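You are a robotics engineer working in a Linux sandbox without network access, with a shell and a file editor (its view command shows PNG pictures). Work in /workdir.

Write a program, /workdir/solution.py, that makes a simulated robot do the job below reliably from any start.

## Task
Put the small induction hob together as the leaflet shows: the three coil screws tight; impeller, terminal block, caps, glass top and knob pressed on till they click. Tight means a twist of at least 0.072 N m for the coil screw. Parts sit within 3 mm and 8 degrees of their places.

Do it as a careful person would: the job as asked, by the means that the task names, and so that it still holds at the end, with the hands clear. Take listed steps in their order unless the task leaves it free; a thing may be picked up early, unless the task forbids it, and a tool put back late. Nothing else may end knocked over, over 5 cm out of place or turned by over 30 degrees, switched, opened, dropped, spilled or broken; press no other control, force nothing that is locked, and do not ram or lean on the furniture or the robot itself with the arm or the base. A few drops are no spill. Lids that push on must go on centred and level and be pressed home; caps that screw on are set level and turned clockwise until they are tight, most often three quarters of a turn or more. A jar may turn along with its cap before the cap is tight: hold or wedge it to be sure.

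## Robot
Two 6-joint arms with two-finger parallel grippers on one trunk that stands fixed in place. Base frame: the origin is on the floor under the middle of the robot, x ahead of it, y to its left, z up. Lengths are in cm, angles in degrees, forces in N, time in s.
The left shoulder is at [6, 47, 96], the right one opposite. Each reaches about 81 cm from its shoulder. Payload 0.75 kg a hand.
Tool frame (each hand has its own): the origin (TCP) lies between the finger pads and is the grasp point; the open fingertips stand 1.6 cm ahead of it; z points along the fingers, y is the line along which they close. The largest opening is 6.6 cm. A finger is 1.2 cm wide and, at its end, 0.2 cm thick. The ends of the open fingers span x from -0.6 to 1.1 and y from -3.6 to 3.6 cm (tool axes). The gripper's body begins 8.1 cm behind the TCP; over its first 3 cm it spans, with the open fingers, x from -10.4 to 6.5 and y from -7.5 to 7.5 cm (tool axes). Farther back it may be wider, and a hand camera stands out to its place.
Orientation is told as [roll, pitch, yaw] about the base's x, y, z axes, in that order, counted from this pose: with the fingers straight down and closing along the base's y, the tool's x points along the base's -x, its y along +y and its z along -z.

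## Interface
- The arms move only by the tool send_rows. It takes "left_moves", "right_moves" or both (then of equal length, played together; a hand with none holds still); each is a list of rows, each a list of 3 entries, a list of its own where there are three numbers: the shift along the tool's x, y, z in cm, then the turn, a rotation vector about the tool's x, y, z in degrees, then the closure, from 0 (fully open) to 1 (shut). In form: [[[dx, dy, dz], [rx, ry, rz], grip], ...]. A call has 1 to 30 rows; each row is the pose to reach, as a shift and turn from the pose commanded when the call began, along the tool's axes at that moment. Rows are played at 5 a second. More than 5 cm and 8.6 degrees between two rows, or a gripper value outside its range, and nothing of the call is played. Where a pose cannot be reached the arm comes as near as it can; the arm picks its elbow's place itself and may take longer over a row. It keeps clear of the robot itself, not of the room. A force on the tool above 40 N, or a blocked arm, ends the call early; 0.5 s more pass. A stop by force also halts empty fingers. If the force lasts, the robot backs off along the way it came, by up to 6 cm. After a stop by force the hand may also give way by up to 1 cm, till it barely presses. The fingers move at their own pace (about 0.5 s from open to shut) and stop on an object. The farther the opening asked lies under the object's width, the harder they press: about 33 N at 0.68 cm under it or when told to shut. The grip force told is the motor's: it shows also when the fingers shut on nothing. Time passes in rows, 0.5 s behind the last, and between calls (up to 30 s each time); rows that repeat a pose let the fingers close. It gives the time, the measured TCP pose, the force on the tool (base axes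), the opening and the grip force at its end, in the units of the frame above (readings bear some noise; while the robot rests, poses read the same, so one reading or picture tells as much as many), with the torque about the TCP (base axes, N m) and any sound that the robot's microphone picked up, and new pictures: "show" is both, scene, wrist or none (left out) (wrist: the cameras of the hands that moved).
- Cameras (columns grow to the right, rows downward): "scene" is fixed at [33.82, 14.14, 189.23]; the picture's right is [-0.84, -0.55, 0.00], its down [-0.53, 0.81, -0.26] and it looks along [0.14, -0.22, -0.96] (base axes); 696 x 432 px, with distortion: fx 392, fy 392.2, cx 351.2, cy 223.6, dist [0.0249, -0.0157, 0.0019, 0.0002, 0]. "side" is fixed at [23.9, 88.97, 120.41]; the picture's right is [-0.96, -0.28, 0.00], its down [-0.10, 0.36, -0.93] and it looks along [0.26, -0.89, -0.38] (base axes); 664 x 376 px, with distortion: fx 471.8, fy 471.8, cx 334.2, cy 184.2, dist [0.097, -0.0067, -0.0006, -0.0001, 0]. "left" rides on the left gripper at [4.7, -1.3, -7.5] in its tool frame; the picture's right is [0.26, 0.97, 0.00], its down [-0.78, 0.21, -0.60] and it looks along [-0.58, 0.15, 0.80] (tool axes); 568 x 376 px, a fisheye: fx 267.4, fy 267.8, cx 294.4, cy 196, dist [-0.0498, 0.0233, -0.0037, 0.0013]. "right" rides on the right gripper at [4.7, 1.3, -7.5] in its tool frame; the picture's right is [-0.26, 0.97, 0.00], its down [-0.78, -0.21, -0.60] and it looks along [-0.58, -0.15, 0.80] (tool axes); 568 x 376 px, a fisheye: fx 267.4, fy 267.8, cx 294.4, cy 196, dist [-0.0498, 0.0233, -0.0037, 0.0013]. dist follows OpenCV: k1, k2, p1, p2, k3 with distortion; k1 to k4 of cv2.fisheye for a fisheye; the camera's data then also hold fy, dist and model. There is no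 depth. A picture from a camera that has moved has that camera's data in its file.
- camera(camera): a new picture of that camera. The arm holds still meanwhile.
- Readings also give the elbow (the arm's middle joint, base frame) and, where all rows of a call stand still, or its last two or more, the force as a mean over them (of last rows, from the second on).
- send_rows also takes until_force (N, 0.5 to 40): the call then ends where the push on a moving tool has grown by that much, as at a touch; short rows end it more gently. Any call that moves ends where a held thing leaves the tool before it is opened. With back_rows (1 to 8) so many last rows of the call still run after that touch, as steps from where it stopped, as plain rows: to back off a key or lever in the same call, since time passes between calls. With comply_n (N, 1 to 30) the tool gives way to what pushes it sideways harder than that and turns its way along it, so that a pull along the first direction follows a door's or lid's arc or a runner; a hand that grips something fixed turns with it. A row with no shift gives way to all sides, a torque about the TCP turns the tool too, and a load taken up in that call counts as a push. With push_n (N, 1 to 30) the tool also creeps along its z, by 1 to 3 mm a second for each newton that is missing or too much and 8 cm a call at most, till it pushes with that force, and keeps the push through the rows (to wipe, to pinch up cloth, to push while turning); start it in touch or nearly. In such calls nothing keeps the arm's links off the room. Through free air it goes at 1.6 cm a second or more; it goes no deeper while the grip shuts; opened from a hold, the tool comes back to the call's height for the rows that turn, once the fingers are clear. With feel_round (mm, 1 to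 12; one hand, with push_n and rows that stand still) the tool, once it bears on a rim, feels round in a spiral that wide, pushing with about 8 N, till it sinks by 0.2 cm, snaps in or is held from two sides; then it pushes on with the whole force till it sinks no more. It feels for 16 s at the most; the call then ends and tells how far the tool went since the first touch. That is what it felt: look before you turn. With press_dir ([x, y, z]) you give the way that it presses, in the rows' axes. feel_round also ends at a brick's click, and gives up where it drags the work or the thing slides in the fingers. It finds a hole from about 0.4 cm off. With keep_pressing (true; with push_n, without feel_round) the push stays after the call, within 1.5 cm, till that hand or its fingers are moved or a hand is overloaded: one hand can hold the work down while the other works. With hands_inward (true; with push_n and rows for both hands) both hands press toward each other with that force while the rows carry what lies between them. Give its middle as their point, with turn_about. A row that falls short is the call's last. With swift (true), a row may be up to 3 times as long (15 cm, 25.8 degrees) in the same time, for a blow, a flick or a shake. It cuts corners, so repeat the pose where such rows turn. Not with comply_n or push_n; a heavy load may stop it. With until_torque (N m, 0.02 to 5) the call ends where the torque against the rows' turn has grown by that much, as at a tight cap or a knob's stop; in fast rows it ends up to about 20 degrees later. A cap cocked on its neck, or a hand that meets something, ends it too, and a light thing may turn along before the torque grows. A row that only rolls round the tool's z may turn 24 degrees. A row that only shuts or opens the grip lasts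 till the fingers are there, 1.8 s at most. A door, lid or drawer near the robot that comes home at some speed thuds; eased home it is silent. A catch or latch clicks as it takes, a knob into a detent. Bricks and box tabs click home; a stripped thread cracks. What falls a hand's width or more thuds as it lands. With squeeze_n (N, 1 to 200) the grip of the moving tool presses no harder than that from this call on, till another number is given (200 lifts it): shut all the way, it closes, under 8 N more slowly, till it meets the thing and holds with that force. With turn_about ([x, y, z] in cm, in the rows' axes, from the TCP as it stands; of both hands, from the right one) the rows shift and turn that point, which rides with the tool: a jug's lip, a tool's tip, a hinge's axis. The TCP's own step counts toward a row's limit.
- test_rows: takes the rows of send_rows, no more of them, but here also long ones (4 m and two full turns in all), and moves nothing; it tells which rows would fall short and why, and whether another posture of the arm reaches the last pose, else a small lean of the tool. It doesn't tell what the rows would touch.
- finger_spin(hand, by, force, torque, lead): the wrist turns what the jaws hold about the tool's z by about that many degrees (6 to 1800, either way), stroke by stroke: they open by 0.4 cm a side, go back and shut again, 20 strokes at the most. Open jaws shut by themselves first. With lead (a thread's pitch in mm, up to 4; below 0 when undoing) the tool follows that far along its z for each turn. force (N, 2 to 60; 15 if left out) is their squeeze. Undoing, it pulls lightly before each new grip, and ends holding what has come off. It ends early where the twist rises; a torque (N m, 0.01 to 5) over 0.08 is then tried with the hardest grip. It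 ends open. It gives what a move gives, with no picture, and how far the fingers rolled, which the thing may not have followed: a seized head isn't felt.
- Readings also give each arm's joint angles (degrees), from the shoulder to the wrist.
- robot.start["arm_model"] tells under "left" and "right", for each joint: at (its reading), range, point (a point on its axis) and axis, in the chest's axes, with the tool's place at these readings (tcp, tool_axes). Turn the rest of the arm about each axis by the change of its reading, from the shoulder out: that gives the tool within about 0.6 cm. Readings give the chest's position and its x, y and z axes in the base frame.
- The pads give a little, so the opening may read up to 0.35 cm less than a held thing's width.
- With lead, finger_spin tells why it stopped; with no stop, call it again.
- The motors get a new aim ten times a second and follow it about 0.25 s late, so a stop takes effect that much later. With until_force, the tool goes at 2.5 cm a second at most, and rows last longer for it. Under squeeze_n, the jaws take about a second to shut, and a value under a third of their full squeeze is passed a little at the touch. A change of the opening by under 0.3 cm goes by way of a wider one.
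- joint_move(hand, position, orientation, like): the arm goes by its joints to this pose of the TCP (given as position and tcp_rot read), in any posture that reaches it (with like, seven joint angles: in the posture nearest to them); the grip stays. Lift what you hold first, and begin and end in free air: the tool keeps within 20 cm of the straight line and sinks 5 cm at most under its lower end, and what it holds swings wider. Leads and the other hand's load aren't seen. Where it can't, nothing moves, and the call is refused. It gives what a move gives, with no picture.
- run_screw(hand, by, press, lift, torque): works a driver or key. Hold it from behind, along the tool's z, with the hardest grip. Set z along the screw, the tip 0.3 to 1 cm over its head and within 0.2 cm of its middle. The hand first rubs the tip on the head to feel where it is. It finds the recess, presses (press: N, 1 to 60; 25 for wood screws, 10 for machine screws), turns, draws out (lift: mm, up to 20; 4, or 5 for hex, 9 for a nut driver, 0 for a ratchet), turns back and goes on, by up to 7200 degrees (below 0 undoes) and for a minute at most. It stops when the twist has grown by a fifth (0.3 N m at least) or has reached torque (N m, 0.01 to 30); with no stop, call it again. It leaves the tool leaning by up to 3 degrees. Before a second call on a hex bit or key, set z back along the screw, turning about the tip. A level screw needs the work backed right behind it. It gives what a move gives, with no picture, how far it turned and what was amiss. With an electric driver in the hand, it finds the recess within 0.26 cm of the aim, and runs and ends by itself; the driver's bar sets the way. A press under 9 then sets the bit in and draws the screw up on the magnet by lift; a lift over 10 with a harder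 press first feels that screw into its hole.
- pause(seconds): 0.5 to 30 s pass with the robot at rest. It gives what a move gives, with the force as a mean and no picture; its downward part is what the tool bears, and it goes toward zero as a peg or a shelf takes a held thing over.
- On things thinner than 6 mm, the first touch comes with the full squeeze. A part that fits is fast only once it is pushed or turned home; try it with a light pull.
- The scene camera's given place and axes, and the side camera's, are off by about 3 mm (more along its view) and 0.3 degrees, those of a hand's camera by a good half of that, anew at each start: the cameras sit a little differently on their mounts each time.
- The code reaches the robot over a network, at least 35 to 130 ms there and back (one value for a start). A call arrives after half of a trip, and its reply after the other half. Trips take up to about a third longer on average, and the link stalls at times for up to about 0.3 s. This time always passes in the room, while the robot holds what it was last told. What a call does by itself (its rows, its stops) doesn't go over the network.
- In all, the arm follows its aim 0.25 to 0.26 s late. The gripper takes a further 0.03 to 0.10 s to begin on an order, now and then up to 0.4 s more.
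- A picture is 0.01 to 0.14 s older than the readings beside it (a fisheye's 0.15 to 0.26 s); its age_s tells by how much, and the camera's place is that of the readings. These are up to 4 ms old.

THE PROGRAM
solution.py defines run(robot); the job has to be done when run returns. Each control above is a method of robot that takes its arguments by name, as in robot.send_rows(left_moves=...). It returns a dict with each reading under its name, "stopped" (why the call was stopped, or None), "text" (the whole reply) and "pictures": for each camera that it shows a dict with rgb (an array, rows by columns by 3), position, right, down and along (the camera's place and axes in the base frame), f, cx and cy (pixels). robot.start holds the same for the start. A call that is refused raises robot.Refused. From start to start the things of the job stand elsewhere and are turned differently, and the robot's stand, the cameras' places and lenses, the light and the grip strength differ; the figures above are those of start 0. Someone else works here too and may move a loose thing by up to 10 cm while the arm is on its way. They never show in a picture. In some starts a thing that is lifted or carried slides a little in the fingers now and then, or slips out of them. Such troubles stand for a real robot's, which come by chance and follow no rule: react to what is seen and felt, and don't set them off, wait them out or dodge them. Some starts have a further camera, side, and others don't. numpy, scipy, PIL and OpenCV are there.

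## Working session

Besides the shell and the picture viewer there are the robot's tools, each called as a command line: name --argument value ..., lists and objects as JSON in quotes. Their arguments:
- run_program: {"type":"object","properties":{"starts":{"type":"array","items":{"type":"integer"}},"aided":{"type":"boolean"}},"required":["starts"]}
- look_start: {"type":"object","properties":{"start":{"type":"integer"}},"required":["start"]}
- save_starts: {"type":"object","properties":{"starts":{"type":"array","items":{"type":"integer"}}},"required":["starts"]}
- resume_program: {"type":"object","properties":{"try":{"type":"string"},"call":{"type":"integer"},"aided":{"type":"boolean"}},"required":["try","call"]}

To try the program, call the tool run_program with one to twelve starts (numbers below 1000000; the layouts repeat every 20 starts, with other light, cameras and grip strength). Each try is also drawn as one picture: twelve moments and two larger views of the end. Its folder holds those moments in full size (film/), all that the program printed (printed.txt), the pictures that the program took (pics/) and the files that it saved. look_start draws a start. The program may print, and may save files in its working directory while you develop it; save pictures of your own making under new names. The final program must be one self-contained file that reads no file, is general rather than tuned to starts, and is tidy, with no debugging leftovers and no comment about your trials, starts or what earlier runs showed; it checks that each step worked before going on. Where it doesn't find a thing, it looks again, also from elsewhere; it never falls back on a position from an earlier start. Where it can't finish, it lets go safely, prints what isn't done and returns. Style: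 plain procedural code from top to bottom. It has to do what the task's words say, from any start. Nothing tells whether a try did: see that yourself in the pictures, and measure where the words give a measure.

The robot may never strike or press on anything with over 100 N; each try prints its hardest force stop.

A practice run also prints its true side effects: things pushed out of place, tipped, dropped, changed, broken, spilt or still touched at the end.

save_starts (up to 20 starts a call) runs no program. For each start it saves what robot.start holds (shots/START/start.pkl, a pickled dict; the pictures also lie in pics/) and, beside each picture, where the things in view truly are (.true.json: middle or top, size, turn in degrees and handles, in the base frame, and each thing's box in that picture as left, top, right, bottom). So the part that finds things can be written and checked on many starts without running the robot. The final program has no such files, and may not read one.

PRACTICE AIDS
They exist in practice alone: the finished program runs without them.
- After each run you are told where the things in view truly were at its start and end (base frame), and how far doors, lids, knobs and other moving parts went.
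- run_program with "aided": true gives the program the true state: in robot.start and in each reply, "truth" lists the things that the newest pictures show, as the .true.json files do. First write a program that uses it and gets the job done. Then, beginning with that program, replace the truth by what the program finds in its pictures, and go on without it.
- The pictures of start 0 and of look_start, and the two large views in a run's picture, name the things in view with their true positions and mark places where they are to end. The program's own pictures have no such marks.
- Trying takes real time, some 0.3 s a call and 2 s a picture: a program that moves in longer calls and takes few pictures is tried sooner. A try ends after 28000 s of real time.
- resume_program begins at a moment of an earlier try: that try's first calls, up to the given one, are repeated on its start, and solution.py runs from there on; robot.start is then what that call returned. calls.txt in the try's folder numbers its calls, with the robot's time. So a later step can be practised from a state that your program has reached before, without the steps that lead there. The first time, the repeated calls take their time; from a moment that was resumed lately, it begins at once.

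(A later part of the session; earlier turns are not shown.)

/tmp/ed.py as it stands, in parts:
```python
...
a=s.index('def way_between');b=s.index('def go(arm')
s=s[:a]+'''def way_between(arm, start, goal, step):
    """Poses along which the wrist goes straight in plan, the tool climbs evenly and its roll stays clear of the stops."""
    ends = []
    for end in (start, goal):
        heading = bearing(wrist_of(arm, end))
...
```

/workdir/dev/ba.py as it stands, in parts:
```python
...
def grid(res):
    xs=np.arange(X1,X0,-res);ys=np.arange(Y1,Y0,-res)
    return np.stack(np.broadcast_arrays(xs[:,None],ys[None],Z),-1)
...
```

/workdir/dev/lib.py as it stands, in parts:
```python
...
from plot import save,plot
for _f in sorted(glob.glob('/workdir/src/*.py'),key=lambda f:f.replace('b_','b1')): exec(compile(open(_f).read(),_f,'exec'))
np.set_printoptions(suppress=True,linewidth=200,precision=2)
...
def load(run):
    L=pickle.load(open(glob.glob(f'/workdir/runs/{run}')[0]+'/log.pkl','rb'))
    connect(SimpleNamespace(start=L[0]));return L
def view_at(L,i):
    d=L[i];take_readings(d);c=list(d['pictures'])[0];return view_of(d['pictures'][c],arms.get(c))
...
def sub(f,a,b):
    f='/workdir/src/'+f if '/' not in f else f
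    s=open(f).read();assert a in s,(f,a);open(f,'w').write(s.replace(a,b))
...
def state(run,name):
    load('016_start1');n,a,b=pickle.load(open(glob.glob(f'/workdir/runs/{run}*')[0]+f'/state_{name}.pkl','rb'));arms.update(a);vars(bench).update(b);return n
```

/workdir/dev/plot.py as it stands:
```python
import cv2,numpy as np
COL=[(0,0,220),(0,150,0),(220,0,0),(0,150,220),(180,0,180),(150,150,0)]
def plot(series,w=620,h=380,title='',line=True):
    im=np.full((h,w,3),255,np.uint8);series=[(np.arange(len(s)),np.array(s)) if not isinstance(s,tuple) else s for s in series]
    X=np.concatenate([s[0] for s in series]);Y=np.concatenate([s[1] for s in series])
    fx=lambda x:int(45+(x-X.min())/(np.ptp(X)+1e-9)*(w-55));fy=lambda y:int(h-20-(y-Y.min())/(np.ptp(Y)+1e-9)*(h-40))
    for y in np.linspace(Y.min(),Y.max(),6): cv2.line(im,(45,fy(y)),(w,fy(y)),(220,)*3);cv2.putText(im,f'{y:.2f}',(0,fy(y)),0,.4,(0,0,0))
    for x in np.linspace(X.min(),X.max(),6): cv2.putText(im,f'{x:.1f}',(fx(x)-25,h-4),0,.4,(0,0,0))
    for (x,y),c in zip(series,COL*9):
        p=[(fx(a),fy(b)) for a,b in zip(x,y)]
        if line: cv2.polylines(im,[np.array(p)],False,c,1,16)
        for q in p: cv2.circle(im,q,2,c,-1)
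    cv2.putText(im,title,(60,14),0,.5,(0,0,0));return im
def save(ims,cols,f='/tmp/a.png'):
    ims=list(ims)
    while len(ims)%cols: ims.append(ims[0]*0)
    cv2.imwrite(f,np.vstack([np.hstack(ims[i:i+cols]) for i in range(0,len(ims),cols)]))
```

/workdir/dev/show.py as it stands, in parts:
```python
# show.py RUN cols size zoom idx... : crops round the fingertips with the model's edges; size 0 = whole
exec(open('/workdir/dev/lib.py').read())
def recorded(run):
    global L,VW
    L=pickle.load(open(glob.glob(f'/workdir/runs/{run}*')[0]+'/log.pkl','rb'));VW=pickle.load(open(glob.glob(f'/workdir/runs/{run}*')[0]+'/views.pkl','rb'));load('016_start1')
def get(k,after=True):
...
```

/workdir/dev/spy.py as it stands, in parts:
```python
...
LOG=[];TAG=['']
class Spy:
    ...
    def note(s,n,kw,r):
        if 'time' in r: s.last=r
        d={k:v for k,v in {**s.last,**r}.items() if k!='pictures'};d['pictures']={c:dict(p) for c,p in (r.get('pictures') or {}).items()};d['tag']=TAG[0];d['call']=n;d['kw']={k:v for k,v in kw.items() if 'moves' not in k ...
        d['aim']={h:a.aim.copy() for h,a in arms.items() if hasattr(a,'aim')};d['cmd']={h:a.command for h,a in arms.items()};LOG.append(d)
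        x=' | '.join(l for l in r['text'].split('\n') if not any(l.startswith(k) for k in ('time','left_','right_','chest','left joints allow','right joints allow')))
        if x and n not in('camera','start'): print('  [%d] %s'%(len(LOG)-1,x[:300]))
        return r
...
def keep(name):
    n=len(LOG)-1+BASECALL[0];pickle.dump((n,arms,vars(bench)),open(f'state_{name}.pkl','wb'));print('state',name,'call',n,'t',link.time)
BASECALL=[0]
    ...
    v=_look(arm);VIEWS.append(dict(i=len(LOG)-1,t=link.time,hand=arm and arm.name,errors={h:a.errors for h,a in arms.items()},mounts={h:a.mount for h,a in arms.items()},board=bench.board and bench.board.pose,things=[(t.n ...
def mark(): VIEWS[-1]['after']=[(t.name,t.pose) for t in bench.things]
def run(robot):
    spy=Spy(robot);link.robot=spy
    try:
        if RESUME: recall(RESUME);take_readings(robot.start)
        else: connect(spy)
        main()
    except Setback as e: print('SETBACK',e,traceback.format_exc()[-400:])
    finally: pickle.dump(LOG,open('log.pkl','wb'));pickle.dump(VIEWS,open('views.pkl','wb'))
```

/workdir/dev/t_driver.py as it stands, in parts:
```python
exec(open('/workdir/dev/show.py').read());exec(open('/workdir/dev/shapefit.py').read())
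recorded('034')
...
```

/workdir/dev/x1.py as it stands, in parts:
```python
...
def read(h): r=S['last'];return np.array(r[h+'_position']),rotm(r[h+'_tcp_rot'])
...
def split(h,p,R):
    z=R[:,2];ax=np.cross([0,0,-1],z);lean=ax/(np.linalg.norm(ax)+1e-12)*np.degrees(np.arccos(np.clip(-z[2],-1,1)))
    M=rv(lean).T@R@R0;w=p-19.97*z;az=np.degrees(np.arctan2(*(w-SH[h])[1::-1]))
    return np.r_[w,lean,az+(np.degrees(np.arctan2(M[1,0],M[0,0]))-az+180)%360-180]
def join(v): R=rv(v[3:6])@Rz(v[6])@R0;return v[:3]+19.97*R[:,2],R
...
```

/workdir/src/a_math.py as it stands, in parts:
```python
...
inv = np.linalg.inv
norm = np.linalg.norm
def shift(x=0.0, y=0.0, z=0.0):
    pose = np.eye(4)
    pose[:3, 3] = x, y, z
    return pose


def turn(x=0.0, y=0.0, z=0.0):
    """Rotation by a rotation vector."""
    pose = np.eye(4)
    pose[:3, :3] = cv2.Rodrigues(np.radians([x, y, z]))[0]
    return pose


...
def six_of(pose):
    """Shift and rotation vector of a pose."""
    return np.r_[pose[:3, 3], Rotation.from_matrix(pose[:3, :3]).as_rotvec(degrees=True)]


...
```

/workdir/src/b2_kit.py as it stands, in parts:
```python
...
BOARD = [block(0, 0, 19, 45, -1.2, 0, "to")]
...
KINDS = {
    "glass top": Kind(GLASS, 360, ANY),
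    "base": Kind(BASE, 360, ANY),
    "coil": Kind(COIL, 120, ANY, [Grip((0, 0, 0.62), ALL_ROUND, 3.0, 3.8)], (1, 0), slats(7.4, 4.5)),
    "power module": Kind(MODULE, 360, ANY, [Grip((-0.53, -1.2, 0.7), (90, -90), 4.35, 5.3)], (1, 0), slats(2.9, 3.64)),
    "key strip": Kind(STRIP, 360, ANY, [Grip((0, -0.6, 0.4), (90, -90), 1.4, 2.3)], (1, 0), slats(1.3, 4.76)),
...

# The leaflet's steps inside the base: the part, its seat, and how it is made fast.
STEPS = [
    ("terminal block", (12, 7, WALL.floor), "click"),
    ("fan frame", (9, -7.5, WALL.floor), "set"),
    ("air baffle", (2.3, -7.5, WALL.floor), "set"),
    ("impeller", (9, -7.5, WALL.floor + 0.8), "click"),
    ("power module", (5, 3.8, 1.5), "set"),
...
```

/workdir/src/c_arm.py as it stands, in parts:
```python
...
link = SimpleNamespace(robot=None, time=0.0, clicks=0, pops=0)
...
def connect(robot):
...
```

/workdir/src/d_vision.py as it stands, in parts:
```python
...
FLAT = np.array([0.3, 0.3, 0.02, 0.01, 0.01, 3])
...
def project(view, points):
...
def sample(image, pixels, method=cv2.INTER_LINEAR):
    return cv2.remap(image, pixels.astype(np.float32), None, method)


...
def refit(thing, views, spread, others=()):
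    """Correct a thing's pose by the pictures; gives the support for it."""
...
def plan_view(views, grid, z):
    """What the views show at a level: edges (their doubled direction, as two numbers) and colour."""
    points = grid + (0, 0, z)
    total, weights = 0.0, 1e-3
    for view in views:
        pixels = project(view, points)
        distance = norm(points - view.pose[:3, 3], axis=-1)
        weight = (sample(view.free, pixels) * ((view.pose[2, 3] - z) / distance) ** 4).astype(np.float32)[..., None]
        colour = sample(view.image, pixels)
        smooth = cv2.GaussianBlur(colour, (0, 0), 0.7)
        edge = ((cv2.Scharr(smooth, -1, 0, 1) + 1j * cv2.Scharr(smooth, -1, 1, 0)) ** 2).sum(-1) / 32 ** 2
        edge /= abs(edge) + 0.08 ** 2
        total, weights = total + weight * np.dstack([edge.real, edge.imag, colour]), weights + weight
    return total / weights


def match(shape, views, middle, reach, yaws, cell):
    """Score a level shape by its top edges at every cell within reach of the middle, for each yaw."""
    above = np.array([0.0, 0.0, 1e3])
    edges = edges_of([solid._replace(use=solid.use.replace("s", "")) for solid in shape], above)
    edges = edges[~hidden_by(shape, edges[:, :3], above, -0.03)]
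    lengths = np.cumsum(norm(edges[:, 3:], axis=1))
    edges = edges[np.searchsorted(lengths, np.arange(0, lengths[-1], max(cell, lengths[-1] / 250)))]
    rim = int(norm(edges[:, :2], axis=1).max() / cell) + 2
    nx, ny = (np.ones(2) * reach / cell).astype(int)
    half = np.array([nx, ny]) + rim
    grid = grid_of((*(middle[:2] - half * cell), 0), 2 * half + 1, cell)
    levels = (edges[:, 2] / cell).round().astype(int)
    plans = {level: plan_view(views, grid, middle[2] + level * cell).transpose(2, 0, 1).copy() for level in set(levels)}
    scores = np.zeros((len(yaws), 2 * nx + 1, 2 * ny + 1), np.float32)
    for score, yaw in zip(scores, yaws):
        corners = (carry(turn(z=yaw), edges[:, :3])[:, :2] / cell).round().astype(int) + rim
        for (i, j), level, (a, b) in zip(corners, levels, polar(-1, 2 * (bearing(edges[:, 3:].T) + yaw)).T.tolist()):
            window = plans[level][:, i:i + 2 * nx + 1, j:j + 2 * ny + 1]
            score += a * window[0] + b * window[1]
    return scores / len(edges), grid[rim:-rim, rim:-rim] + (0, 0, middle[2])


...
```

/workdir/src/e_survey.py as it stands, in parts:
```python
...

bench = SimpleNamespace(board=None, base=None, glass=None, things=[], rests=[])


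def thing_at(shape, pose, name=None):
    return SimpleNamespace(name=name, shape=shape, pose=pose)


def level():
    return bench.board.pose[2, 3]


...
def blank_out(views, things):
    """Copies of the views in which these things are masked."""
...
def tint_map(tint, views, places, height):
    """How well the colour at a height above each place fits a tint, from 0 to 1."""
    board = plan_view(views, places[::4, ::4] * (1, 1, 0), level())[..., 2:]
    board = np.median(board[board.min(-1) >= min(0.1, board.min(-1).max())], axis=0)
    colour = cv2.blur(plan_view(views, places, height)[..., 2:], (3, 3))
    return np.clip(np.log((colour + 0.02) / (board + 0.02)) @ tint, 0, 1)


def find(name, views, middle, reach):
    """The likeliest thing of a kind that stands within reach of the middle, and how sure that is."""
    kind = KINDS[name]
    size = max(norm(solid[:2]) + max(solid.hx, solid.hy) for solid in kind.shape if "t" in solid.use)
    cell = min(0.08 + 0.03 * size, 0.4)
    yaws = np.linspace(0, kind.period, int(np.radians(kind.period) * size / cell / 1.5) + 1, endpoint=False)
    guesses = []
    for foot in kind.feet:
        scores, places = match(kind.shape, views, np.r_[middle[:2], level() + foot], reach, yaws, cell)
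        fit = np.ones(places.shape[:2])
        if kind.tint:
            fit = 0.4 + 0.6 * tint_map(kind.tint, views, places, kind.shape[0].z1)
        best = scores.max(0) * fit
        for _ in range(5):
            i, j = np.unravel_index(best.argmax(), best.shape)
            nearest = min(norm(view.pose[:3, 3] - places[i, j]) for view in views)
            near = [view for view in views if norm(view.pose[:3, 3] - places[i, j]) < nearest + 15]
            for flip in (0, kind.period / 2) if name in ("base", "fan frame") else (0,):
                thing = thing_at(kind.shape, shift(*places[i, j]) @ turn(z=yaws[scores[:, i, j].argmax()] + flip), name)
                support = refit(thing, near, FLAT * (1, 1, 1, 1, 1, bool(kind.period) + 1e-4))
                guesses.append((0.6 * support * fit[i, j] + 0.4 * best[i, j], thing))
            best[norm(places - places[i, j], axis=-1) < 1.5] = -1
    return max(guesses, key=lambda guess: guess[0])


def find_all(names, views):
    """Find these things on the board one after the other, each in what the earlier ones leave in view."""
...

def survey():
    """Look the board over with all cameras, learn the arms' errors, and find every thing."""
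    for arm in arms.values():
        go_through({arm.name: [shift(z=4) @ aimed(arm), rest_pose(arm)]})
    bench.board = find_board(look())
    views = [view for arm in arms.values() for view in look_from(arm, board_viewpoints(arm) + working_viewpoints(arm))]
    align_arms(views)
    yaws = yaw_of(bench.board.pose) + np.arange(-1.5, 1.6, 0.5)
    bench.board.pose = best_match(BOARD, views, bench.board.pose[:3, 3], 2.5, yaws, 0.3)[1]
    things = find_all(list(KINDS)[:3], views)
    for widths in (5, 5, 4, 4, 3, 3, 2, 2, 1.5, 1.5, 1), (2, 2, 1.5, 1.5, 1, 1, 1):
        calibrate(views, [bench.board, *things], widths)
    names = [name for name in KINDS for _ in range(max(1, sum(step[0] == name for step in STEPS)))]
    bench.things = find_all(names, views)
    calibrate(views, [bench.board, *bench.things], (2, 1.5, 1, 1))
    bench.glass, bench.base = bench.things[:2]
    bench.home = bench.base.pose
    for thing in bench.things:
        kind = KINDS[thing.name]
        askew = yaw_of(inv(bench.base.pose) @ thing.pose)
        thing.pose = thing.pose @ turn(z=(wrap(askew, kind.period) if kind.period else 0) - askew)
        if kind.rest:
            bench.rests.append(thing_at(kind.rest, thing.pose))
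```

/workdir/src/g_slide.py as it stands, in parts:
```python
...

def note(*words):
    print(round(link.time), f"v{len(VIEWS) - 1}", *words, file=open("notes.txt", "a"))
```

```bash
cd /workdir && python - <<'E'
exec(open('/workdir/dev/show.py').read())
L=pickle.load(open('runs/039_start6/log.pkl','rb'));print(L[92]['text']);print(L[91]['right_gripper_force'],L[92].keys())
sub('/workdir/dev/show.py',"L=pickle.load(open(glob.glob(f'/workdir/runs/{run}*')[0]+'/log.pkl','rb'));VW=pickle.load(open(glob.glob(f'/workdir/runs/{run}*')[0]+'/views.pkl','rb'))","L=pickle.load(open(folder(run)+'/log.pkl','rb'));VW=pickle.load(open(folder(run)+'/views.pkl','rb'))")
sub('/workdir/dev/lib.py',"glob.glob(f'/workdir/runs/{run}*')[0]+f'/state","folder(run)+f'/state")
open('/workdir/dev/lib.py','a').write("def folder(run): return sorted(glob.glob('/workdir/runs/'+run.replace(':','_start')+'*'))[0]\n")
sub('e_survey.py',"    names = [name for name in KINDS for _ in range(max(1, sum(step[0] == name for step in STEPS)))]\n    bench.things = find_all(names, views)","    bench.things = find_all([name for name in KINDS for _ in range(COUNTS.get(name, 1))], views)")
sub('b2_kit.py',"\n# The leaflet's steps",'COUNTS = {"cap": 4, "spring": 2, "screw": 3}\n\n# The leaflet\'s steps')
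E
cat > dev/t_find.py <<'E'
# replays the survey on recorded pictures
exec(open('/workdir/dev/show.py').read())
import cProfile,pstats
for st in sys.argv[1:]:
    L=pickle.load(open(folder(st)+'/log.pkl','rb'));connect(SimpleNamespace(start=L[0]));I=iter([i for i,d in enumerate(L) if i and d['pictures']])
    look=lambda arm=None:view_at(L,next(I));go=go_through=travel=lambda *a:None;aimed=lambda a:a.pose;t=time.time();bench.rests=[]
    if len(sys.argv)==2: cProfile.run('survey()','/tmp/prof');pstats.Stats('/tmp/prof').sort_stats('cumtime').print_stats(22)
    else: survey()
    D=shift(59,-1.5,75.2)@inv(bench.base.pose)
    print(st,round(time.time()-t),' | '.join(f"{x.name[:7]} {x.sureness:.2f} {' '.join('%.1f'%k for k in six_of(D@x.pose)[[0,1,5] if KINDS[x.name].period else [0,1]])}" for x in bench.things))
E
python dev/t_find.py 039:10 | cut -c1-900 | sed 's/\/workdir\/src\///'
```

```text
time: 198.2
left_position: [33.15, 46.44, 99.94]
left_tcp_rot: [-1.7, -0.4, 0.1]
left_ft_force: [2.1, -0.4, 1.0]
left_wrist_torque: [0.03, 0.13, 0.01]
left_finger_gap: 6.38
left_gripper_force: 0.1
left_joint angles: [-0.1, -15.4, 0.0, 118.1, 1.7, 77.0, -0.4]
left_elbow: [3.81, 47.01, 126.51]
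right_position: [40.36, -2.3, 87.41]
right_tcp_rot: [-0.9, -17.6, 97.2]
right_ft_force: [5.6, 7.3, -0.7]
right_wrist_torque: [-0.12, 0.0, 0.07]
right_finger_gap: 0.0
right_gripper_force: 15.3
right_joint angles: [48.0, 38.9, 0.0, 68.8, 14.5, 60.8, -55.0]
right_elbow: [21.7, -29.5, 115.59]
right joints allow a turn about the tool's z of: [230.0, -120.0]
chest position: [-0.01, -0.01, 96.0]
chest axes: [[1.0, 0.0, 0.0], [0.0, 1.0, 0.0], [0.0, 0.0, 1.0]]
stopped in row 7 (right hand): the held thing left the tool; the commanded pose is now the measured one
19.7 dict_keys(['stopped', 'text', 'time', 'left_position', 'left_tcp_rot', 'left_ft_force', 'left_wrist_torque', 'left_finger_gap', 'left_gripper_force', 'left_joint angles', 'left_elbow', 'right_position', 'right_tcp_rot', 'right_ft_force', 'right_wrist_torque', 'right_finger_gap', 'right_gripper_force', 'right_joint angles', 'right_elbow', "right joints allow a turn about the tool's z of", 'chest position', 'chest axes', 'stopped in row 7 (right hand)', 'truth', 'pictures', 'tag', 'call', 'kw', 'aim', 'cmd'])
Wed Dec 23 19:57:05 2026    /tmp/prof

         11362846 function calls (11362628 primitive calls) in 117.677 seconds

   Ordered by: cumulative time
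   List reduced from 373 to 22 due to restriction <22>

   ncalls  tottime  percall  cumtime  percall filename:lineno(function)
        1    0.000    0.000  117.677  117.677 {built-in method builtins.exec}
        1    0.000    0.000  117.677  117.677 <string>:1(<module>)
        1    0.002    0.002  117.677  117.677 e_survey.py:205(survey)
        2    0.017    0.008   97.994   48.997 e_survey.py:192(find_all)
       25    0.258    0.010   96.804    3.872 e_survey.py:167(find)
      140    9.955    0.071   53.759    0.384 d_vision.py:225(plan_view)
       73   10.396    0.142   44.381    0.608 d_vision.py:241(match)
      160    0.004    0.000   32.886    0.206 d_vision.py:208(refit)
      163    0.543    0.003   31.682    0.194 d_vision.py:180(adjust)
   348199   23.133    0.000   23.133    0.000 {method 'reduce' of 'numpy.ufunc' objects}
       16    0.084    0.005   20.450    1.278 e_survey.py:159(tint_map)
    40021    0.077    0.000   17.531    0.000 d_vision.py:53(sample)
      160    9.329    0.058   17.147    0.107 d_vision.py:158(rough_guess)
    19579    8.559    0.000   16.634    0.001 d_vision.py:36(project)
    40021   16.048    0.000   16.048    0.000 {remap}
     9065    3.676    0.000   15.284    0.002 d_vision.py:127(edge_offsets)
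   170404    0.102    0.000   14.494    0.000 {method 'sum' of 'numpy.ndarray' objects}
        3    0.003    0.001   11.681    3.894 e_survey.py:123(calibrate)
     2681    0.197    0.000   10.098    0.004 d_vision.py:90(sighting)
    15474    2.371    0.000    6.314    0.000 b_solids.py:89(hidden_by)


039:10 118 glass t 0.76 59.1 27.5 -0.0 | base 0.63 59.0 -1.5 -0.0 | coil 0.67 64.3 -25.5 0.1 | power m 0.73 49.8 -23.5 0.0 | key str 0.77 39.8 -1.5 -0.0 | fan fra 0.77 69.8 -41.6 -0.1 | screwdr 0.61 40.0 38.2 -1.0 | knob 0.81 40.8 -39.0 | impelle 0.87 60.3 -41.5 | termina 0.46 46.8 -34.0 -0.1 | air baf 0.90 46.8 -41.5 0.0 | sensor  0.85 52.8 -43.5 | heat se 0.85 40.8 -32.5 | cap 0.85 39.8 23.8 | cap 0.84 39.8 28.2 | cap 0.84 39.8 19.4 | cap 0.80 39.8 15.0 | spring 0.64 52.9 -39.1 | spring 0.64 52.8 -34.6 | screw 0.75 40.8 -17.5 | screw 0.73 40.8 -21.5 | screw 0.71 40.8 -25.5
```

```bash
cd /workdir && cat > /tmp/e.py <<'E'
exec(open('/workdir/dev/lib.py').read())
sub('d_vision.py','''    points = grid + (0, 0, z)
    total, weights = 0.0, 1e-3
    for view in views:
        pixels = project(view, points)
        distance = norm(points - view.pose[:3, 3], axis=-1)
        weight = (sample(view.free, pixels) * ((view.pose[2, 3] - z) / distance) ** 4).astype(np.float32)[..., None]
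        colour = sample(view.image, pixels)
        smooth = cv2.GaussianBlur(colour, (0, 0), 0.7)
        edge = ((cv2.Scharr(smooth, -1, 0, 1) + 1j * cv2.Scharr(smooth, -1, 1, 0)) ** 2).sum(-1) / 32 ** 2
        edge /= abs(edge) + 0.08 ** 2
        total, weights = total + weight * np.dstack([edge.real, edge.imag, colour]), weights + weight
    return total / weights
''','''    points = cv2.resize(grid, None, fx=0.25, fy=0.25) + (0, 0, z)
    fine = np.dstack(np.indices(grid.shape[:2])[::-1]).astype(np.float32) / 4 - 0.375
    total, weights, ones = np.zeros((5, *grid.shape[:2]), np.float32), 1e-3, np.ones(3, np.float32)
    for view in views:
        steepness = (view.pose[2, 3] - z) / norm(points - view.pose[:3, 3], axis=-1)
        pixels, weight = (cv2.remap(layer.astype(np.float32), fine, None, cv2.INTER_LINEAR, borderMode=cv2.BORDER_REPLICATE)
                          for layer in (project(view, points), steepness ** 4))
        weight *= sample(view.free, pixels)
        colour = sample(view.image, pixels)
        smooth = cv2.GaussianBlur(colour, (0, 0), 0.7) / 32
        a, b = cv2.Scharr(smooth, -1, 0, 1), cv2.Scharr(smooth, -1, 1, 0)
        edge = np.array([(a * a - b * b) @ ones, (2 * a * b) @ ones])
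        total[:2] += edge * (weight / (cv2.magnitude(*edge) + 0.08 ** 2))
        total[2:] += weight * cv2.split(colour)
        weights = weights + weight
    return total / weights
''')
sub('d_vision.py','level * cell).transpose(2, 0, 1).copy() for','level * cell) for')
sub('e_survey.py','''    board = plan_view(views, places[::4, ::4] * (1, 1, 0), level())[..., 2:]
''','''    board = np.dstack(plan_view(views, places[::4, ::4] * (1, 1, 0), level())[2:])
''')
sub('e_survey.py','plan_view(views, places, height)[..., 2:], (3, 3))','np.dstack(plan_view(views, places, height)[2:]), (3, 3))')
s=open('src/e_survey.py').read();a=s.index('def find(name');b=s.index('def survey')
s=s[:a]+'''def nearest_views(views, place, count=5):
    """The views that show a place from closest by."""
    def remoteness(view):
        return norm(view.pose[:3, 3] - place) + 20 * (1 - sample(view.free, project(view, place[None, None]))[0, 0])

    return sorted(views, key=remoteness)[:count]


def find(name, views, middle, reach, count=1):
    """The likeliest things of a kind that stand within reach of the middle."""
    kind = KINDS[name]
    size = max(norm(solid[:2]) + max(solid.hx, solid.hy) for solid in kind.shape if "t" in solid.use)
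    cell = min(0.08 + 0.03 * size, 0.4)
    yaws = np.linspace(0, kind.period, int(np.radians(kind.period) * size / cell / 1.5) + 1, endpoint=False)
    guesses = []
    for foot in kind.feet:
        scores, places = match(kind.shape, views, np.r_[middle[:2], level() + foot], reach, yaws, cell)
        fit = np.ones(places.shape[:2])
        if kind.tint:
            fit = 0.4 + 0.6 * tint_map(kind.tint, views, places, kind.shape[0].z1)
        best = scores.max(0) * fit
        for _ in range(3 + count):
            i, j = np.unravel_index(best.argmax(), best.shape)
            for flip in (0, kind.period / 2) if name in ("base", "fan frame") else (0,):
                thing = thing_at(kind.shape, shift(*places[i, j]) @ turn(z=yaws[scores[:, i, j].argmax()] + flip), name)
                support = refit(thing, nearest_views(views, places[i, j]), FLAT * (1, 1, 1, 1, 1, bool(kind.period) + 1e-4))
                thing.sureness = 0.6 * support * fit[i, j] + 0.4 * best[i, j]
                guesses.append(thing)
            best[norm(places - places[i, j], axis=-1) < 1.2] = -1
    return [thing for thing in sorted(guesses, key=lambda thing: -thing.sureness)[:count] if thing.sureness > SURE]


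def find_all(names, views):
    """Find these kinds of thing on the board one after the other, each in what the earlier ones leave in view."""
    things = []
    for name in names:
        found = find(name, views, bench.board.pose[:3, 3], abs(bench.board.pose[:2, :2]) @ BOARD[0][2:4] + 1, COUNTS.get(name, 1))
        things += found
        views = blank_out(views, found)
    return things


'''+s[b:]
s=s.replace('''things=[], rests=[])
''','''things=[], rests=[])

# The share of a thing's edges and colour that must be seen for it to count as found.
SURE = 0.38
''')
open('src/e_survey.py','w').write(s)
sub('/workdir/dev/t_find.py',"    D=shift","""    if 1:
        V=[view_at(L,i) for i,d in enumerate(L) if i and d['pictures']][1:25];W=blank_out(V,bench.things);S0=SURE;SURE=0;t1=time.time()
        print('next',*[f"{n[:7]} {find(n,W,bench.board.pose[:3,3],(20,46))[0].sureness:.2f}" for n in list(KINDS)[5:]]);SURE=S0;t+=time.time()-t1
    D=shift""")
E
python /tmp/e.py; export OPENBLAS_NUM_THREADS=1; (python dev/t_find.py 039:10 | cut -c1-900 | sed 's/\/workdir\/src\///' | grep -v nix > /tmp/o1) & python dev/t_find.py 039:3 039:1; wait; cat /tmp/o1
```

```text
next fan fra 0.27 screwdr 0.38 knob 0.44 impelle 0.43 termina 0.36 air baf 0.67 sensor  0.35 heat se 0.48 cap 0.26 spring 0.30 screw 0.31
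039:3 62 glass t 0.75 59.1 27.5 0.0 | base 0.63 59.0 -1.5 0.0 | coil 0.69 64.4 -25.5 0.0 | power m 0.72 49.9 -23.5 0.2 | key str 0.75 39.8 -1.5 0.1 | fan fra 0.77 69.8 -41.5 -0.2 | screwdr 0.58 40.0 38.2 -0.9 | knob 0.82 40.9 -39.0 | impelle 0.88 60.4 -41.5 | termina 0.76 46.9 -34.0 0.1 | air baf 0.90 46.9 -41.5 0.1 | sensor  0.87 52.9 -43.5 | heat se 0.85 40.9 -32.6 | cap 0.85 39.8 23.8 | cap 0.84 39.8 28.2 | cap 0.82 39.8 19.4 | cap 0.77 39.8 15.0 | spring 0.66 52.9 -34.5 | spring 0.65 52.9 -39.1 | spring 0.38 41.0 -25.6 | screw 0.61 40.9 -21.6 | screw 0.58 40.8 -17.5
next fan fra 0.23 screwdr 0.43 knob 0.40 impelle 0.48 termina 0.27 air baf 0.78 sensor  0.37 heat se 0.48 cap 0.28 spring 0.26 screw 0.22
039:1 59 glass t 0.74 59.1 27.4 -0.0 | base 0.65 59.0 -1.5 -0.0 | coil 0.67 64.4 -25.5 -0.0 | power m 0.70 49.9 -23.5 0.0 | key str 0.75 39.8 -1.5 0.0 | fan fra 0.71 69.7 -41.6 0.2 | screwdr 0.60 40.0 38.1 -0.8 | knob 0.77 40.8 -39.1 | impelle 0.87 60.3 -41.6 | termina 0.61 46.8 -34.1 -0.1 | air baf 0.90 46.8 -41.6 -0.1 | sensor  0.83 52.8 -43.6 | heat se 0.83 40.8 -32.6 | cap 0.85 39.8 28.1 | cap 0.84 39.8 23.8 | cap 0.81 39.8 19.4 | cap 0.78 39.8 15.0 | spring 0.64 52.8 -34.6 | spring 0.61 52.8 -39.1 | screw 0.71 40.8 -21.6 | screw 0.67 40.8 -25.6 | screw 0.60 40.8 -17.5 | screw 0.44 44.8 35.3
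Wed Dec 23 20:02:32 2026    /tmp/prof

         9278567 function calls (9274797 primitive calls) in 63.604 seconds

   Ordered by: cumulative time
   List reduced from 378 to 22 due to restriction <22>

   ncalls  tottime  percall  cumtime  percall filename:lineno(function)
        1    0.000    0.000   63.604   63.604 {built-in method builtins.exec}
        1    0.000    0.000   63.604   63.604 <string>:1(<module>)
        1    0.002    0.002   63.604   63.604 e_survey.py:212(survey)
        2    0.014    0.007   45.136   22.568 e_survey.py:202(find_all)
       25    0.248    0.010   43.973    1.759 e_survey.py:178(find)
       73   10.444    0.143   22.780    0.312 d_vision.py:245(match)
      140    3.195    0.023   18.606    0.133 d_vision.py:225(plan_view)
      151    0.428    0.003   17.564    0.116 d_vision.py:180(adjust)
    36158   15.864    0.000   15.864    0.000 {remap}
      148    0.003    0.000   14.519    0.098 d_vision.py:208(refit)
    31416    0.045    0.000   12.793    0.000 d_vision.py:53(sample)
        3    0.002    0.001   10.751    3.584 e_survey.py:126(calibrate)
     6325    2.313    0.000    9.539    0.002 d_vision.py:127(edge_offsets)
      148    4.143    0.028    7.908    0.053 d_vision.py:158(rough_guess)
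       16    0.077    0.005    6.866    0.429 e_survey.py:162(tint_map)
     1484    0.132    0.000    6.071    0.004 d_vision.py:90(sighting)
        1    0.056    0.056    5.637    5.637 e_survey.py:85(align_arms)
   270042    4.340    0.000    4.340    0.000 {method 'reduce' of 'numpy.ufunc' objects}
    14277    1.651    0.000    4.283    0.000 b_solids.py:89(hidden_by)
     7113    0.015    0.000    3.795    0.001 d_vision.py:232(<genexpr>)
    18625    1.094    0.000    3.249    0.000 d_vision.py:36(project)
     6968    0.469    0.000    2.832    0.000 d_vision.py:116(edge_motion)


next fan fra 0.23 screwdr 0.34 knob 0.44 impelle 0.37 termina 0.26 air baf 0.54 sensor  0.42 heat se 0.45 cap 0.27 spring 0.33 screw 0.27
039:10 65 glass t 0.75 59.1 27.5 -0.0 | base 0.66 59.0 -1.5 -0.0 | coil 0.67 64.3 -25.5 0.1 | power m 0.72 49.8 -23.5 0.0 | key str 0.77 39.8 -1.5 -0.0 | fan fra 0.76 69.8 -41.6 -0.1 | screwdr 0.61 40.0 38.2 -1.0 | knob 0.82 40.8 -39.0 | impelle 0.87 60.3 -41.5 | termina 0.62 46.8 -34.0 -0.1 | air baf 0.90 46.8 -41.5 -0.0 | sensor  0.85 52.8 -43.5 | heat se 0.85 40.8 -32.5 | cap 0.85 39.8 23.8 | cap 0.84 39.8 19.4 | cap 0.83 39.8 28.2 | cap 0.80 39.8 15.0 | spring 0.64 52.8 -34.6 | spring 0.64 52.9 -39.1 | spring 0.45 40.9 -17.5 | screw 0.72 40.8 -21.5 | screw 0.71 40.8 -25.5
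```

```bash
cd /workdir && cat > /tmp/e.py <<'E'
exec(open('/workdir/dev/lib.py').read())
sub('e_survey.py',"find_all([name for name in KINDS for _ in range(COUNTS.get(name, 1))], views)","find_all(KINDS, views)")
sub('e_survey.py',"@ BOARD[0][2:4] + 1,","@ BOARD[0][2:4] - 1.2,")
sub('g_slide.py','''def note(*words):
    print(round(link.time), f"v{len(VIEWS) - 1}", *words, file=open("notes.txt", "a"))


''','')
sub('/workdir/dev/spy.py',"def mark()",'''def note(*words): print(round(link.time), f"c{len(LOG)-1+BASECALL[0]} v{len(VIEWS) - 1}", *[' '.join(str(round(w,2) if isinstance(w,float) else w).split()) for w in words], file=open("notes.txt", "a"))
def mark()''')
sub('/workdir/dev/spy.py',"print('state',name,'call',n,'t',link.time)","note('STATE',name,time.strftime('%H:%M:%S'),'cpu',round(time.process_time()))")
sub('/workdir/dev/spy.py',"print('  [%d] %s'%(len(LOG)-1,x[:300]))","note('>>',x[:300])")
sub('/workdir/dev/spy.py',"print('SETBACK',e,traceback.format_exc()[-400:])","print('SETBACK',e);note(traceback.format_exc())")
E
python /tmp/e.py; ./mk.sh x5
```

```text
1847 solution.py
```

run_program --starts '[1,7,10,13,14]' --aided true

```text
start 1: the program ran to its end; ended at 192 s after 90 calls; force stops 0; side effects: none; picture: runs/040_start1/film.png
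truly, at the start (base frame, cm): cooling fan frame middle [69.8, -41.5, 76.0], turned -90.0 degrees; green power module middle [49.8, -23.5, 77.1], turned -90.0 degrees; key and display strip middle [39.8, -1.5, 78.1], turned -90.0 degrees; touch key spring middle [52.8, -34.5, 76.0], turned -90.0 degrees; touch key spring middle [52.8, -39.0, 76.0], turned -90.0 degrees; air baffle middle [46.8, -41.5, 76.3], turned -90.0 degrees; induction coil middle [65.4, -25.5, 76.8], turned -90.0 degrees; sensor holder middle [52.8, -43.5, 75.9], turned -90.0 degrees; heat sensor middle [40.8, -32.5, 76.0], turned -90.0 degrees; fan impeller middle [60.3, -41.5, 75.9], turned -90.0 degrees; red retaining cap middle [39.8, 15.0, 75.8], turned -90.0 degrees; red retaining cap middle [39.8, 19.4, 75.8], turned -90.0 degrees; red retaining cap middle [39.8, 23.8, 75.8], turned -90.0 degrees; red retaining cap middle [39.8, 28.2, 75.8], turned -90.0 degrees; mains terminal block middle [46.8, -34.0, 76.0], turned -90.0 degrees; coil screw middle [40.8, -17.5, 75.8], turned -90.0 degrees
truly, at the end (base frame, cm): cooling fan frame middle [69.8, -41.5, 76.0], turned -90.0 degrees; green power module middle [49.8, -23.5, 77.1], turned -90.0 degrees; key and display strip middle [39.8, -1.5, 78.1], turned -90.0 degrees; touch key spring middle [52.8, -34.5, 76.0], turned -90.0 degrees; touch key spring middle [52.8, -39.0, 76.0], turned -90.0 degrees; air baffle middle [46.8, -41.5, 76.3], turned -90.0 degrees; induction coil middle [65.4, -25.5, 76.8], turned -90.0 degrees; sensor holder middle [52.8, -43.5, 75.9], turned -90.0 degrees; heat sensor middle [40.8, -32.5, 76.0], turned -90.0 degrees; fan impeller middle [60.3, -41.5, 75.9], turned -90.0 degrees; red retaining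 cap middle [39.8, 15.0, 75.8], turned -90.0 degrees; red retaining cap middle [39.8, 19.4, 75.8], turned -90.0 degrees; red retaining cap middle [39.8, 23.8, 75.8], turned -90.0 degrees; red retaining cap middle [39.8, 28.2, 75.8], turned -90.0 degrees; mains terminal block middle [46.8, -34.0, 76.0], turned -90.0 degrees; coil screw middle [40.8, -17.5, 75.8], turned -90.0 degrees
SETBACK the fingers landed on the key strip

start 7: the program ran to its end; ended at 332 s after 190 calls; force stops 0; side effects: none; picture: runs/040_start7/film.png
truly, at the start (base frame, cm): cooling fan frame middle [69.8, -41.5, 76.0], turned -90.0 degrees; green power module middle [49.8, -23.5, 77.1], turned -90.0 degrees; key and display strip middle [39.8, -1.5, 78.1], turned -90.0 degrees; touch key spring middle [52.8, -34.5, 76.0], turned -90.0 degrees; touch key spring middle [52.8, -39.0, 76.0], turned -90.0 degrees; air baffle middle [46.8, -41.5, 76.3], turned -90.0 degrees; induction coil middle [65.4, -25.5, 76.8], turned -90.0 degrees; sensor holder middle [52.8, -43.5, 75.9], turned -90.0 degrees; heat sensor middle [40.8, -32.5, 76.0], turned -90.0 degrees; fan impeller middle [60.3, -41.5, 75.9], turned -90.0 degrees; red retaining cap middle [39.8, 15.0, 75.8], turned -90.0 degrees; red retaining cap middle [39.8, 19.4, 75.8], turned -90.0 degrees; red retaining cap middle [39.8, 23.8, 75.8], turned -90.0 degrees; red retaining cap middle [39.8, 28.2, 75.8], turned -90.0 degrees; mains terminal block middle [46.8, -34.0, 76.0], turned -90.0 degrees; coil screw middle [40.8, -17.5, 75.8], turned -90.0 degrees
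truly, at the end (base frame, cm): cooling fan frame middle [69.8, -41.5, 76.0], turned -90.0 degrees; green power module middle [49.8, -23.5, 77.1], turned -90.0 degrees; key and display strip middle [46.8, 10.2, 81.1], turned -89.0 degrees; touch key spring middle [52.8, -34.5, 76.0], turned -90.0 degrees; touch key spring middle [52.8, -39.0, 76.0], turned -90.0 degrees; air baffle middle [46.8, -41.5, 76.3], turned -90.0 degrees; induction coil middle [65.4, -25.5, 76.8], turned -90.0 degrees; sensor holder middle [52.8, -43.5, 75.9], turned -90.0 degrees; heat sensor middle [40.8, -32.5, 76.0], turned -90.0 degrees; fan impeller middle [60.3, -41.5, 75.9], turned -90.0 degrees; red retaining cap middle [46.7, 17.9, 80.0], turned -74.0 degrees; red retaining cap middle [46.9, 2.5, 80.0], turned -120.0 degrees; red retaining cap middle [39.8, 23.8, 75.8], turned -90.0 degrees; red retaining cap middle [39.8, 28.2, 75.8], turned -90.0 degrees; mains terminal block middle [46.8, -34.0, 76.0], turned -90.0 degrees; coil screw middle [40.8, -17.5, 75.8], turned -90.0 degrees
SETBACK there is no room to take the glass up

start 10: the program ran to its end; ended at 195 s after 91 calls; force stops 0; side effects: none; picture: runs/040_start10/film.png
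truly, at the start (base frame, cm): cooling fan frame middle [69.8, -41.5, 76.0], turned -90.0 degrees; green power module middle [49.8, -23.5, 77.1], turned -90.0 degrees; key and display strip middle [39.8, -1.5, 78.1], turned -90.0 degrees; touch key spring middle [52.8, -34.5, 76.0], turned -90.0 degrees; touch key spring middle [52.8, -39.0, 76.0], turned -90.0 degrees; air baffle middle [46.8, -41.5, 76.3], turned -90.0 degrees; induction coil middle [65.4, -25.5, 76.8], turned -90.0 degrees; sensor holder middle [52.8, -43.5, 75.9], turned -90.0 degrees; heat sensor middle [40.8, -32.5, 76.0], turned -90.0 degrees; fan impeller middle [60.3, -41.5, 75.9], turned -90.0 degrees; red retaining cap middle [39.8, 15.0, 75.8], turned -90.0 degrees; red retaining cap middle [39.8, 19.4, 75.8], turned -90.0 degrees; red retaining cap middle [39.8, 23.8, 75.8], turned -90.0 degrees; red retaining cap middle [39.8, 28.2, 75.8], turned -90.0 degrees; mains terminal block middle [46.8, -34.0, 76.0], turned -90.0 degrees; coil screw middle [40.8, -17.5, 75.8], turned -90.0 degrees
truly, at the end (base frame, cm): cooling fan frame middle [69.8, -41.5, 76.0], turned -90.0 degrees; green power module middle [49.8, -23.5, 77.1], turned -90.0 degrees; key and display strip middle [39.8, -1.5, 78.1], turned -90.0 degrees; touch key spring middle [52.8, -34.5, 76.0], turned -90.0 degrees; touch key spring middle [52.8, -39.0, 76.0], turned -90.0 degrees; air baffle middle [46.8, -41.5, 76.3], turned -90.0 degrees; induction coil middle [65.4, -25.5, 76.8], turned -90.0 degrees; sensor holder middle [52.8, -43.5, 75.9], turned -90.0 degrees; heat sensor middle [40.8, -32.5, 76.0], turned -90.0 degrees; fan impeller middle [60.3, -41.5, 75.9], turned -90.0 degrees; red retaining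 cap middle [39.8, 15.0, 75.8], turned -90.0 degrees; red retaining cap middle [39.8, 19.4, 75.8], turned -90.0 degrees; red retaining cap middle [39.8, 23.8, 75.8], turned -90.0 degrees; red retaining cap middle [39.8, 28.2, 75.8], turned -90.0 degrees; mains terminal block middle [46.8, -34.0, 76.0], turned -90.0 degrees; coil screw middle [40.8, -17.5, 75.8], turned -90.0 degrees
SETBACK the fingers landed on the key strip

start 13: the program ran to its end; ended at 381 s after 216 calls; force stops 0; side effects: none; picture: runs/040_start13/film.png
truly, at the start (base frame, cm): cooling fan frame middle [69.8, -41.5, 76.0], turned -90.0 degrees; green power module middle [49.8, -23.5, 77.1], turned -90.0 degrees; key and display strip middle [39.8, -1.5, 78.1], turned -90.0 degrees; touch key spring middle [52.8, -34.5, 76.0], turned -90.0 degrees; touch key spring middle [52.8, -39.0, 76.0], turned -90.0 degrees; air baffle middle [46.8, -41.5, 76.3], turned -90.0 degrees; induction coil middle [65.4, -25.5, 76.8], turned -90.0 degrees; sensor holder middle [52.8, -43.5, 75.9], turned -90.0 degrees; heat sensor middle [40.8, -32.5, 76.0], turned -90.0 degrees; fan impeller middle [60.3, -41.5, 75.9], turned -90.0 degrees; red retaining cap middle [39.8, 15.0, 75.8], turned -90.0 degrees; red retaining cap middle [39.8, 19.4, 75.8], turned -90.0 degrees; red retaining cap middle [39.8, 23.8, 75.8], turned -90.0 degrees; red retaining cap middle [39.8, 28.2, 75.8], turned -90.0 degrees; mains terminal block middle [46.8, -34.0, 76.0], turned -90.0 degrees; coil screw middle [40.8, -17.5, 75.8], turned -90.0 degrees
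truly, at the end (base frame, cm): cooling fan frame middle [69.8, -41.5, 76.0], turned -90.0 degrees; green power module middle [49.8, -23.5, 77.1], turned -90.0 degrees; key and display strip middle [47.1, 9.9, 81.1], turned -91.0 degrees; touch key spring middle [52.8, -34.5, 76.0], turned -90.0 degrees; touch key spring middle [52.8, -39.0, 76.0], turned -90.0 degrees; air baffle middle [46.8, -41.5, 76.3], turned -90.0 degrees; induction coil middle [65.4, -25.5, 76.8], turned -90.0 degrees; sensor holder middle [52.8, -43.5, 75.9], turned -90.0 degrees; heat sensor middle [40.8, -32.5, 76.0], turned -90.0 degrees; fan impeller middle [60.3, -41.5, 75.9], turned -90.0 degrees; red retaining cap middle [46.4, 18.0, 80.0], turned -114.0 degrees; red retaining cap middle [46.9, 2.2, 80.0], turned -121.0 degrees; red retaining cap middle [39.8, 23.8, 75.8], turned -90.0 degrees; red retaining cap middle [39.8, 28.2, 75.8], turned -90.0 degrees; mains terminal block middle [46.8, -34.0, 76.0], turned -90.0 degrees; coil screw middle [40.8, -17.5, 75.8], turned -90.0 degrees
SETBACK there is no room to take the glass up

start 14: the program ran to its end; ended at 343 s after 192 calls; force stops 0; side effects: none; picture: runs/040_start14/film.png
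truly, at the start (base frame, cm): cooling fan frame middle [69.8, -41.5, 76.0], turned -90.0 degrees; green power module middle [49.8, -23.5, 77.1], turned -90.0 degrees; key and display strip middle [39.8, -1.5, 78.1], turned -90.0 degrees; touch key spring middle [52.8, -34.5, 76.0], turned -90.0 degrees; touch key spring middle [52.8, -39.0, 76.0], turned -90.0 degrees; air baffle middle [46.8, -41.5, 76.3], turned -90.0 degrees; induction coil middle [65.4, -25.5, 76.8], turned -90.0 degrees; sensor holder middle [52.8, -43.5, 75.9], turned -90.0 degrees; heat sensor middle [40.8, -32.5, 76.0], turned -90.0 degrees; fan impeller middle [60.3, -41.5, 75.9], turned -90.0 degrees; red retaining cap middle [39.8, 15.0, 75.8], turned -90.0 degrees; red retaining cap middle [39.8, 19.4, 75.8], turned -90.0 degrees; red retaining cap middle [39.8, 23.8, 75.8], turned -90.0 degrees; red retaining cap middle [39.8, 28.2, 75.8], turned -90.0 degrees; mains terminal block middle [46.8, -34.0, 76.0], turned -90.0 degrees; glass hob top middle [59.0, 27.5, 76.5], turned -90.0 degrees
truly, at the end (base frame, cm): cooling fan frame middle [69.8, -41.5, 76.0], turned -90.0 degrees; green power module middle [49.8, -23.5, 77.1], turned -90.0 degrees; key and display strip middle [46.9, 10.3, 81.1], turned -89.0 degrees; touch key spring middle [52.8, -34.5, 76.0], turned -90.0 degrees; touch key spring middle [52.8, -39.0, 76.0], turned -90.0 degrees; air baffle middle [46.8, -41.5, 76.3], turned -90.0 degrees; induction coil middle [65.4, -25.5, 76.8], turned -90.0 degrees; sensor holder middle [52.8, -43.5, 75.9], turned -90.0 degrees; heat sensor middle [40.8, -32.5, 76.0], turned -90.0 degrees; fan impeller middle [60.3, -41.5, 75.9], turned -90.0 degrees; red retaining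 cap middle [46.7, 18.0, 80.0], turned -75.0 degrees; red retaining cap middle [46.9, 2.6, 80.0], turned -119.0 degrees; red retaining cap middle [39.8, 23.8, 75.8], turned -90.0 degrees; red retaining cap middle [39.8, 28.2, 75.8], turned -90.0 degrees; mains terminal block middle [46.8, -34.0, 76.0], turned -90.0 degrees; coil screw middle [40.8, -17.5, 75.8], turned -90.0 degrees
SETBACK there is no room to take the glass up
```

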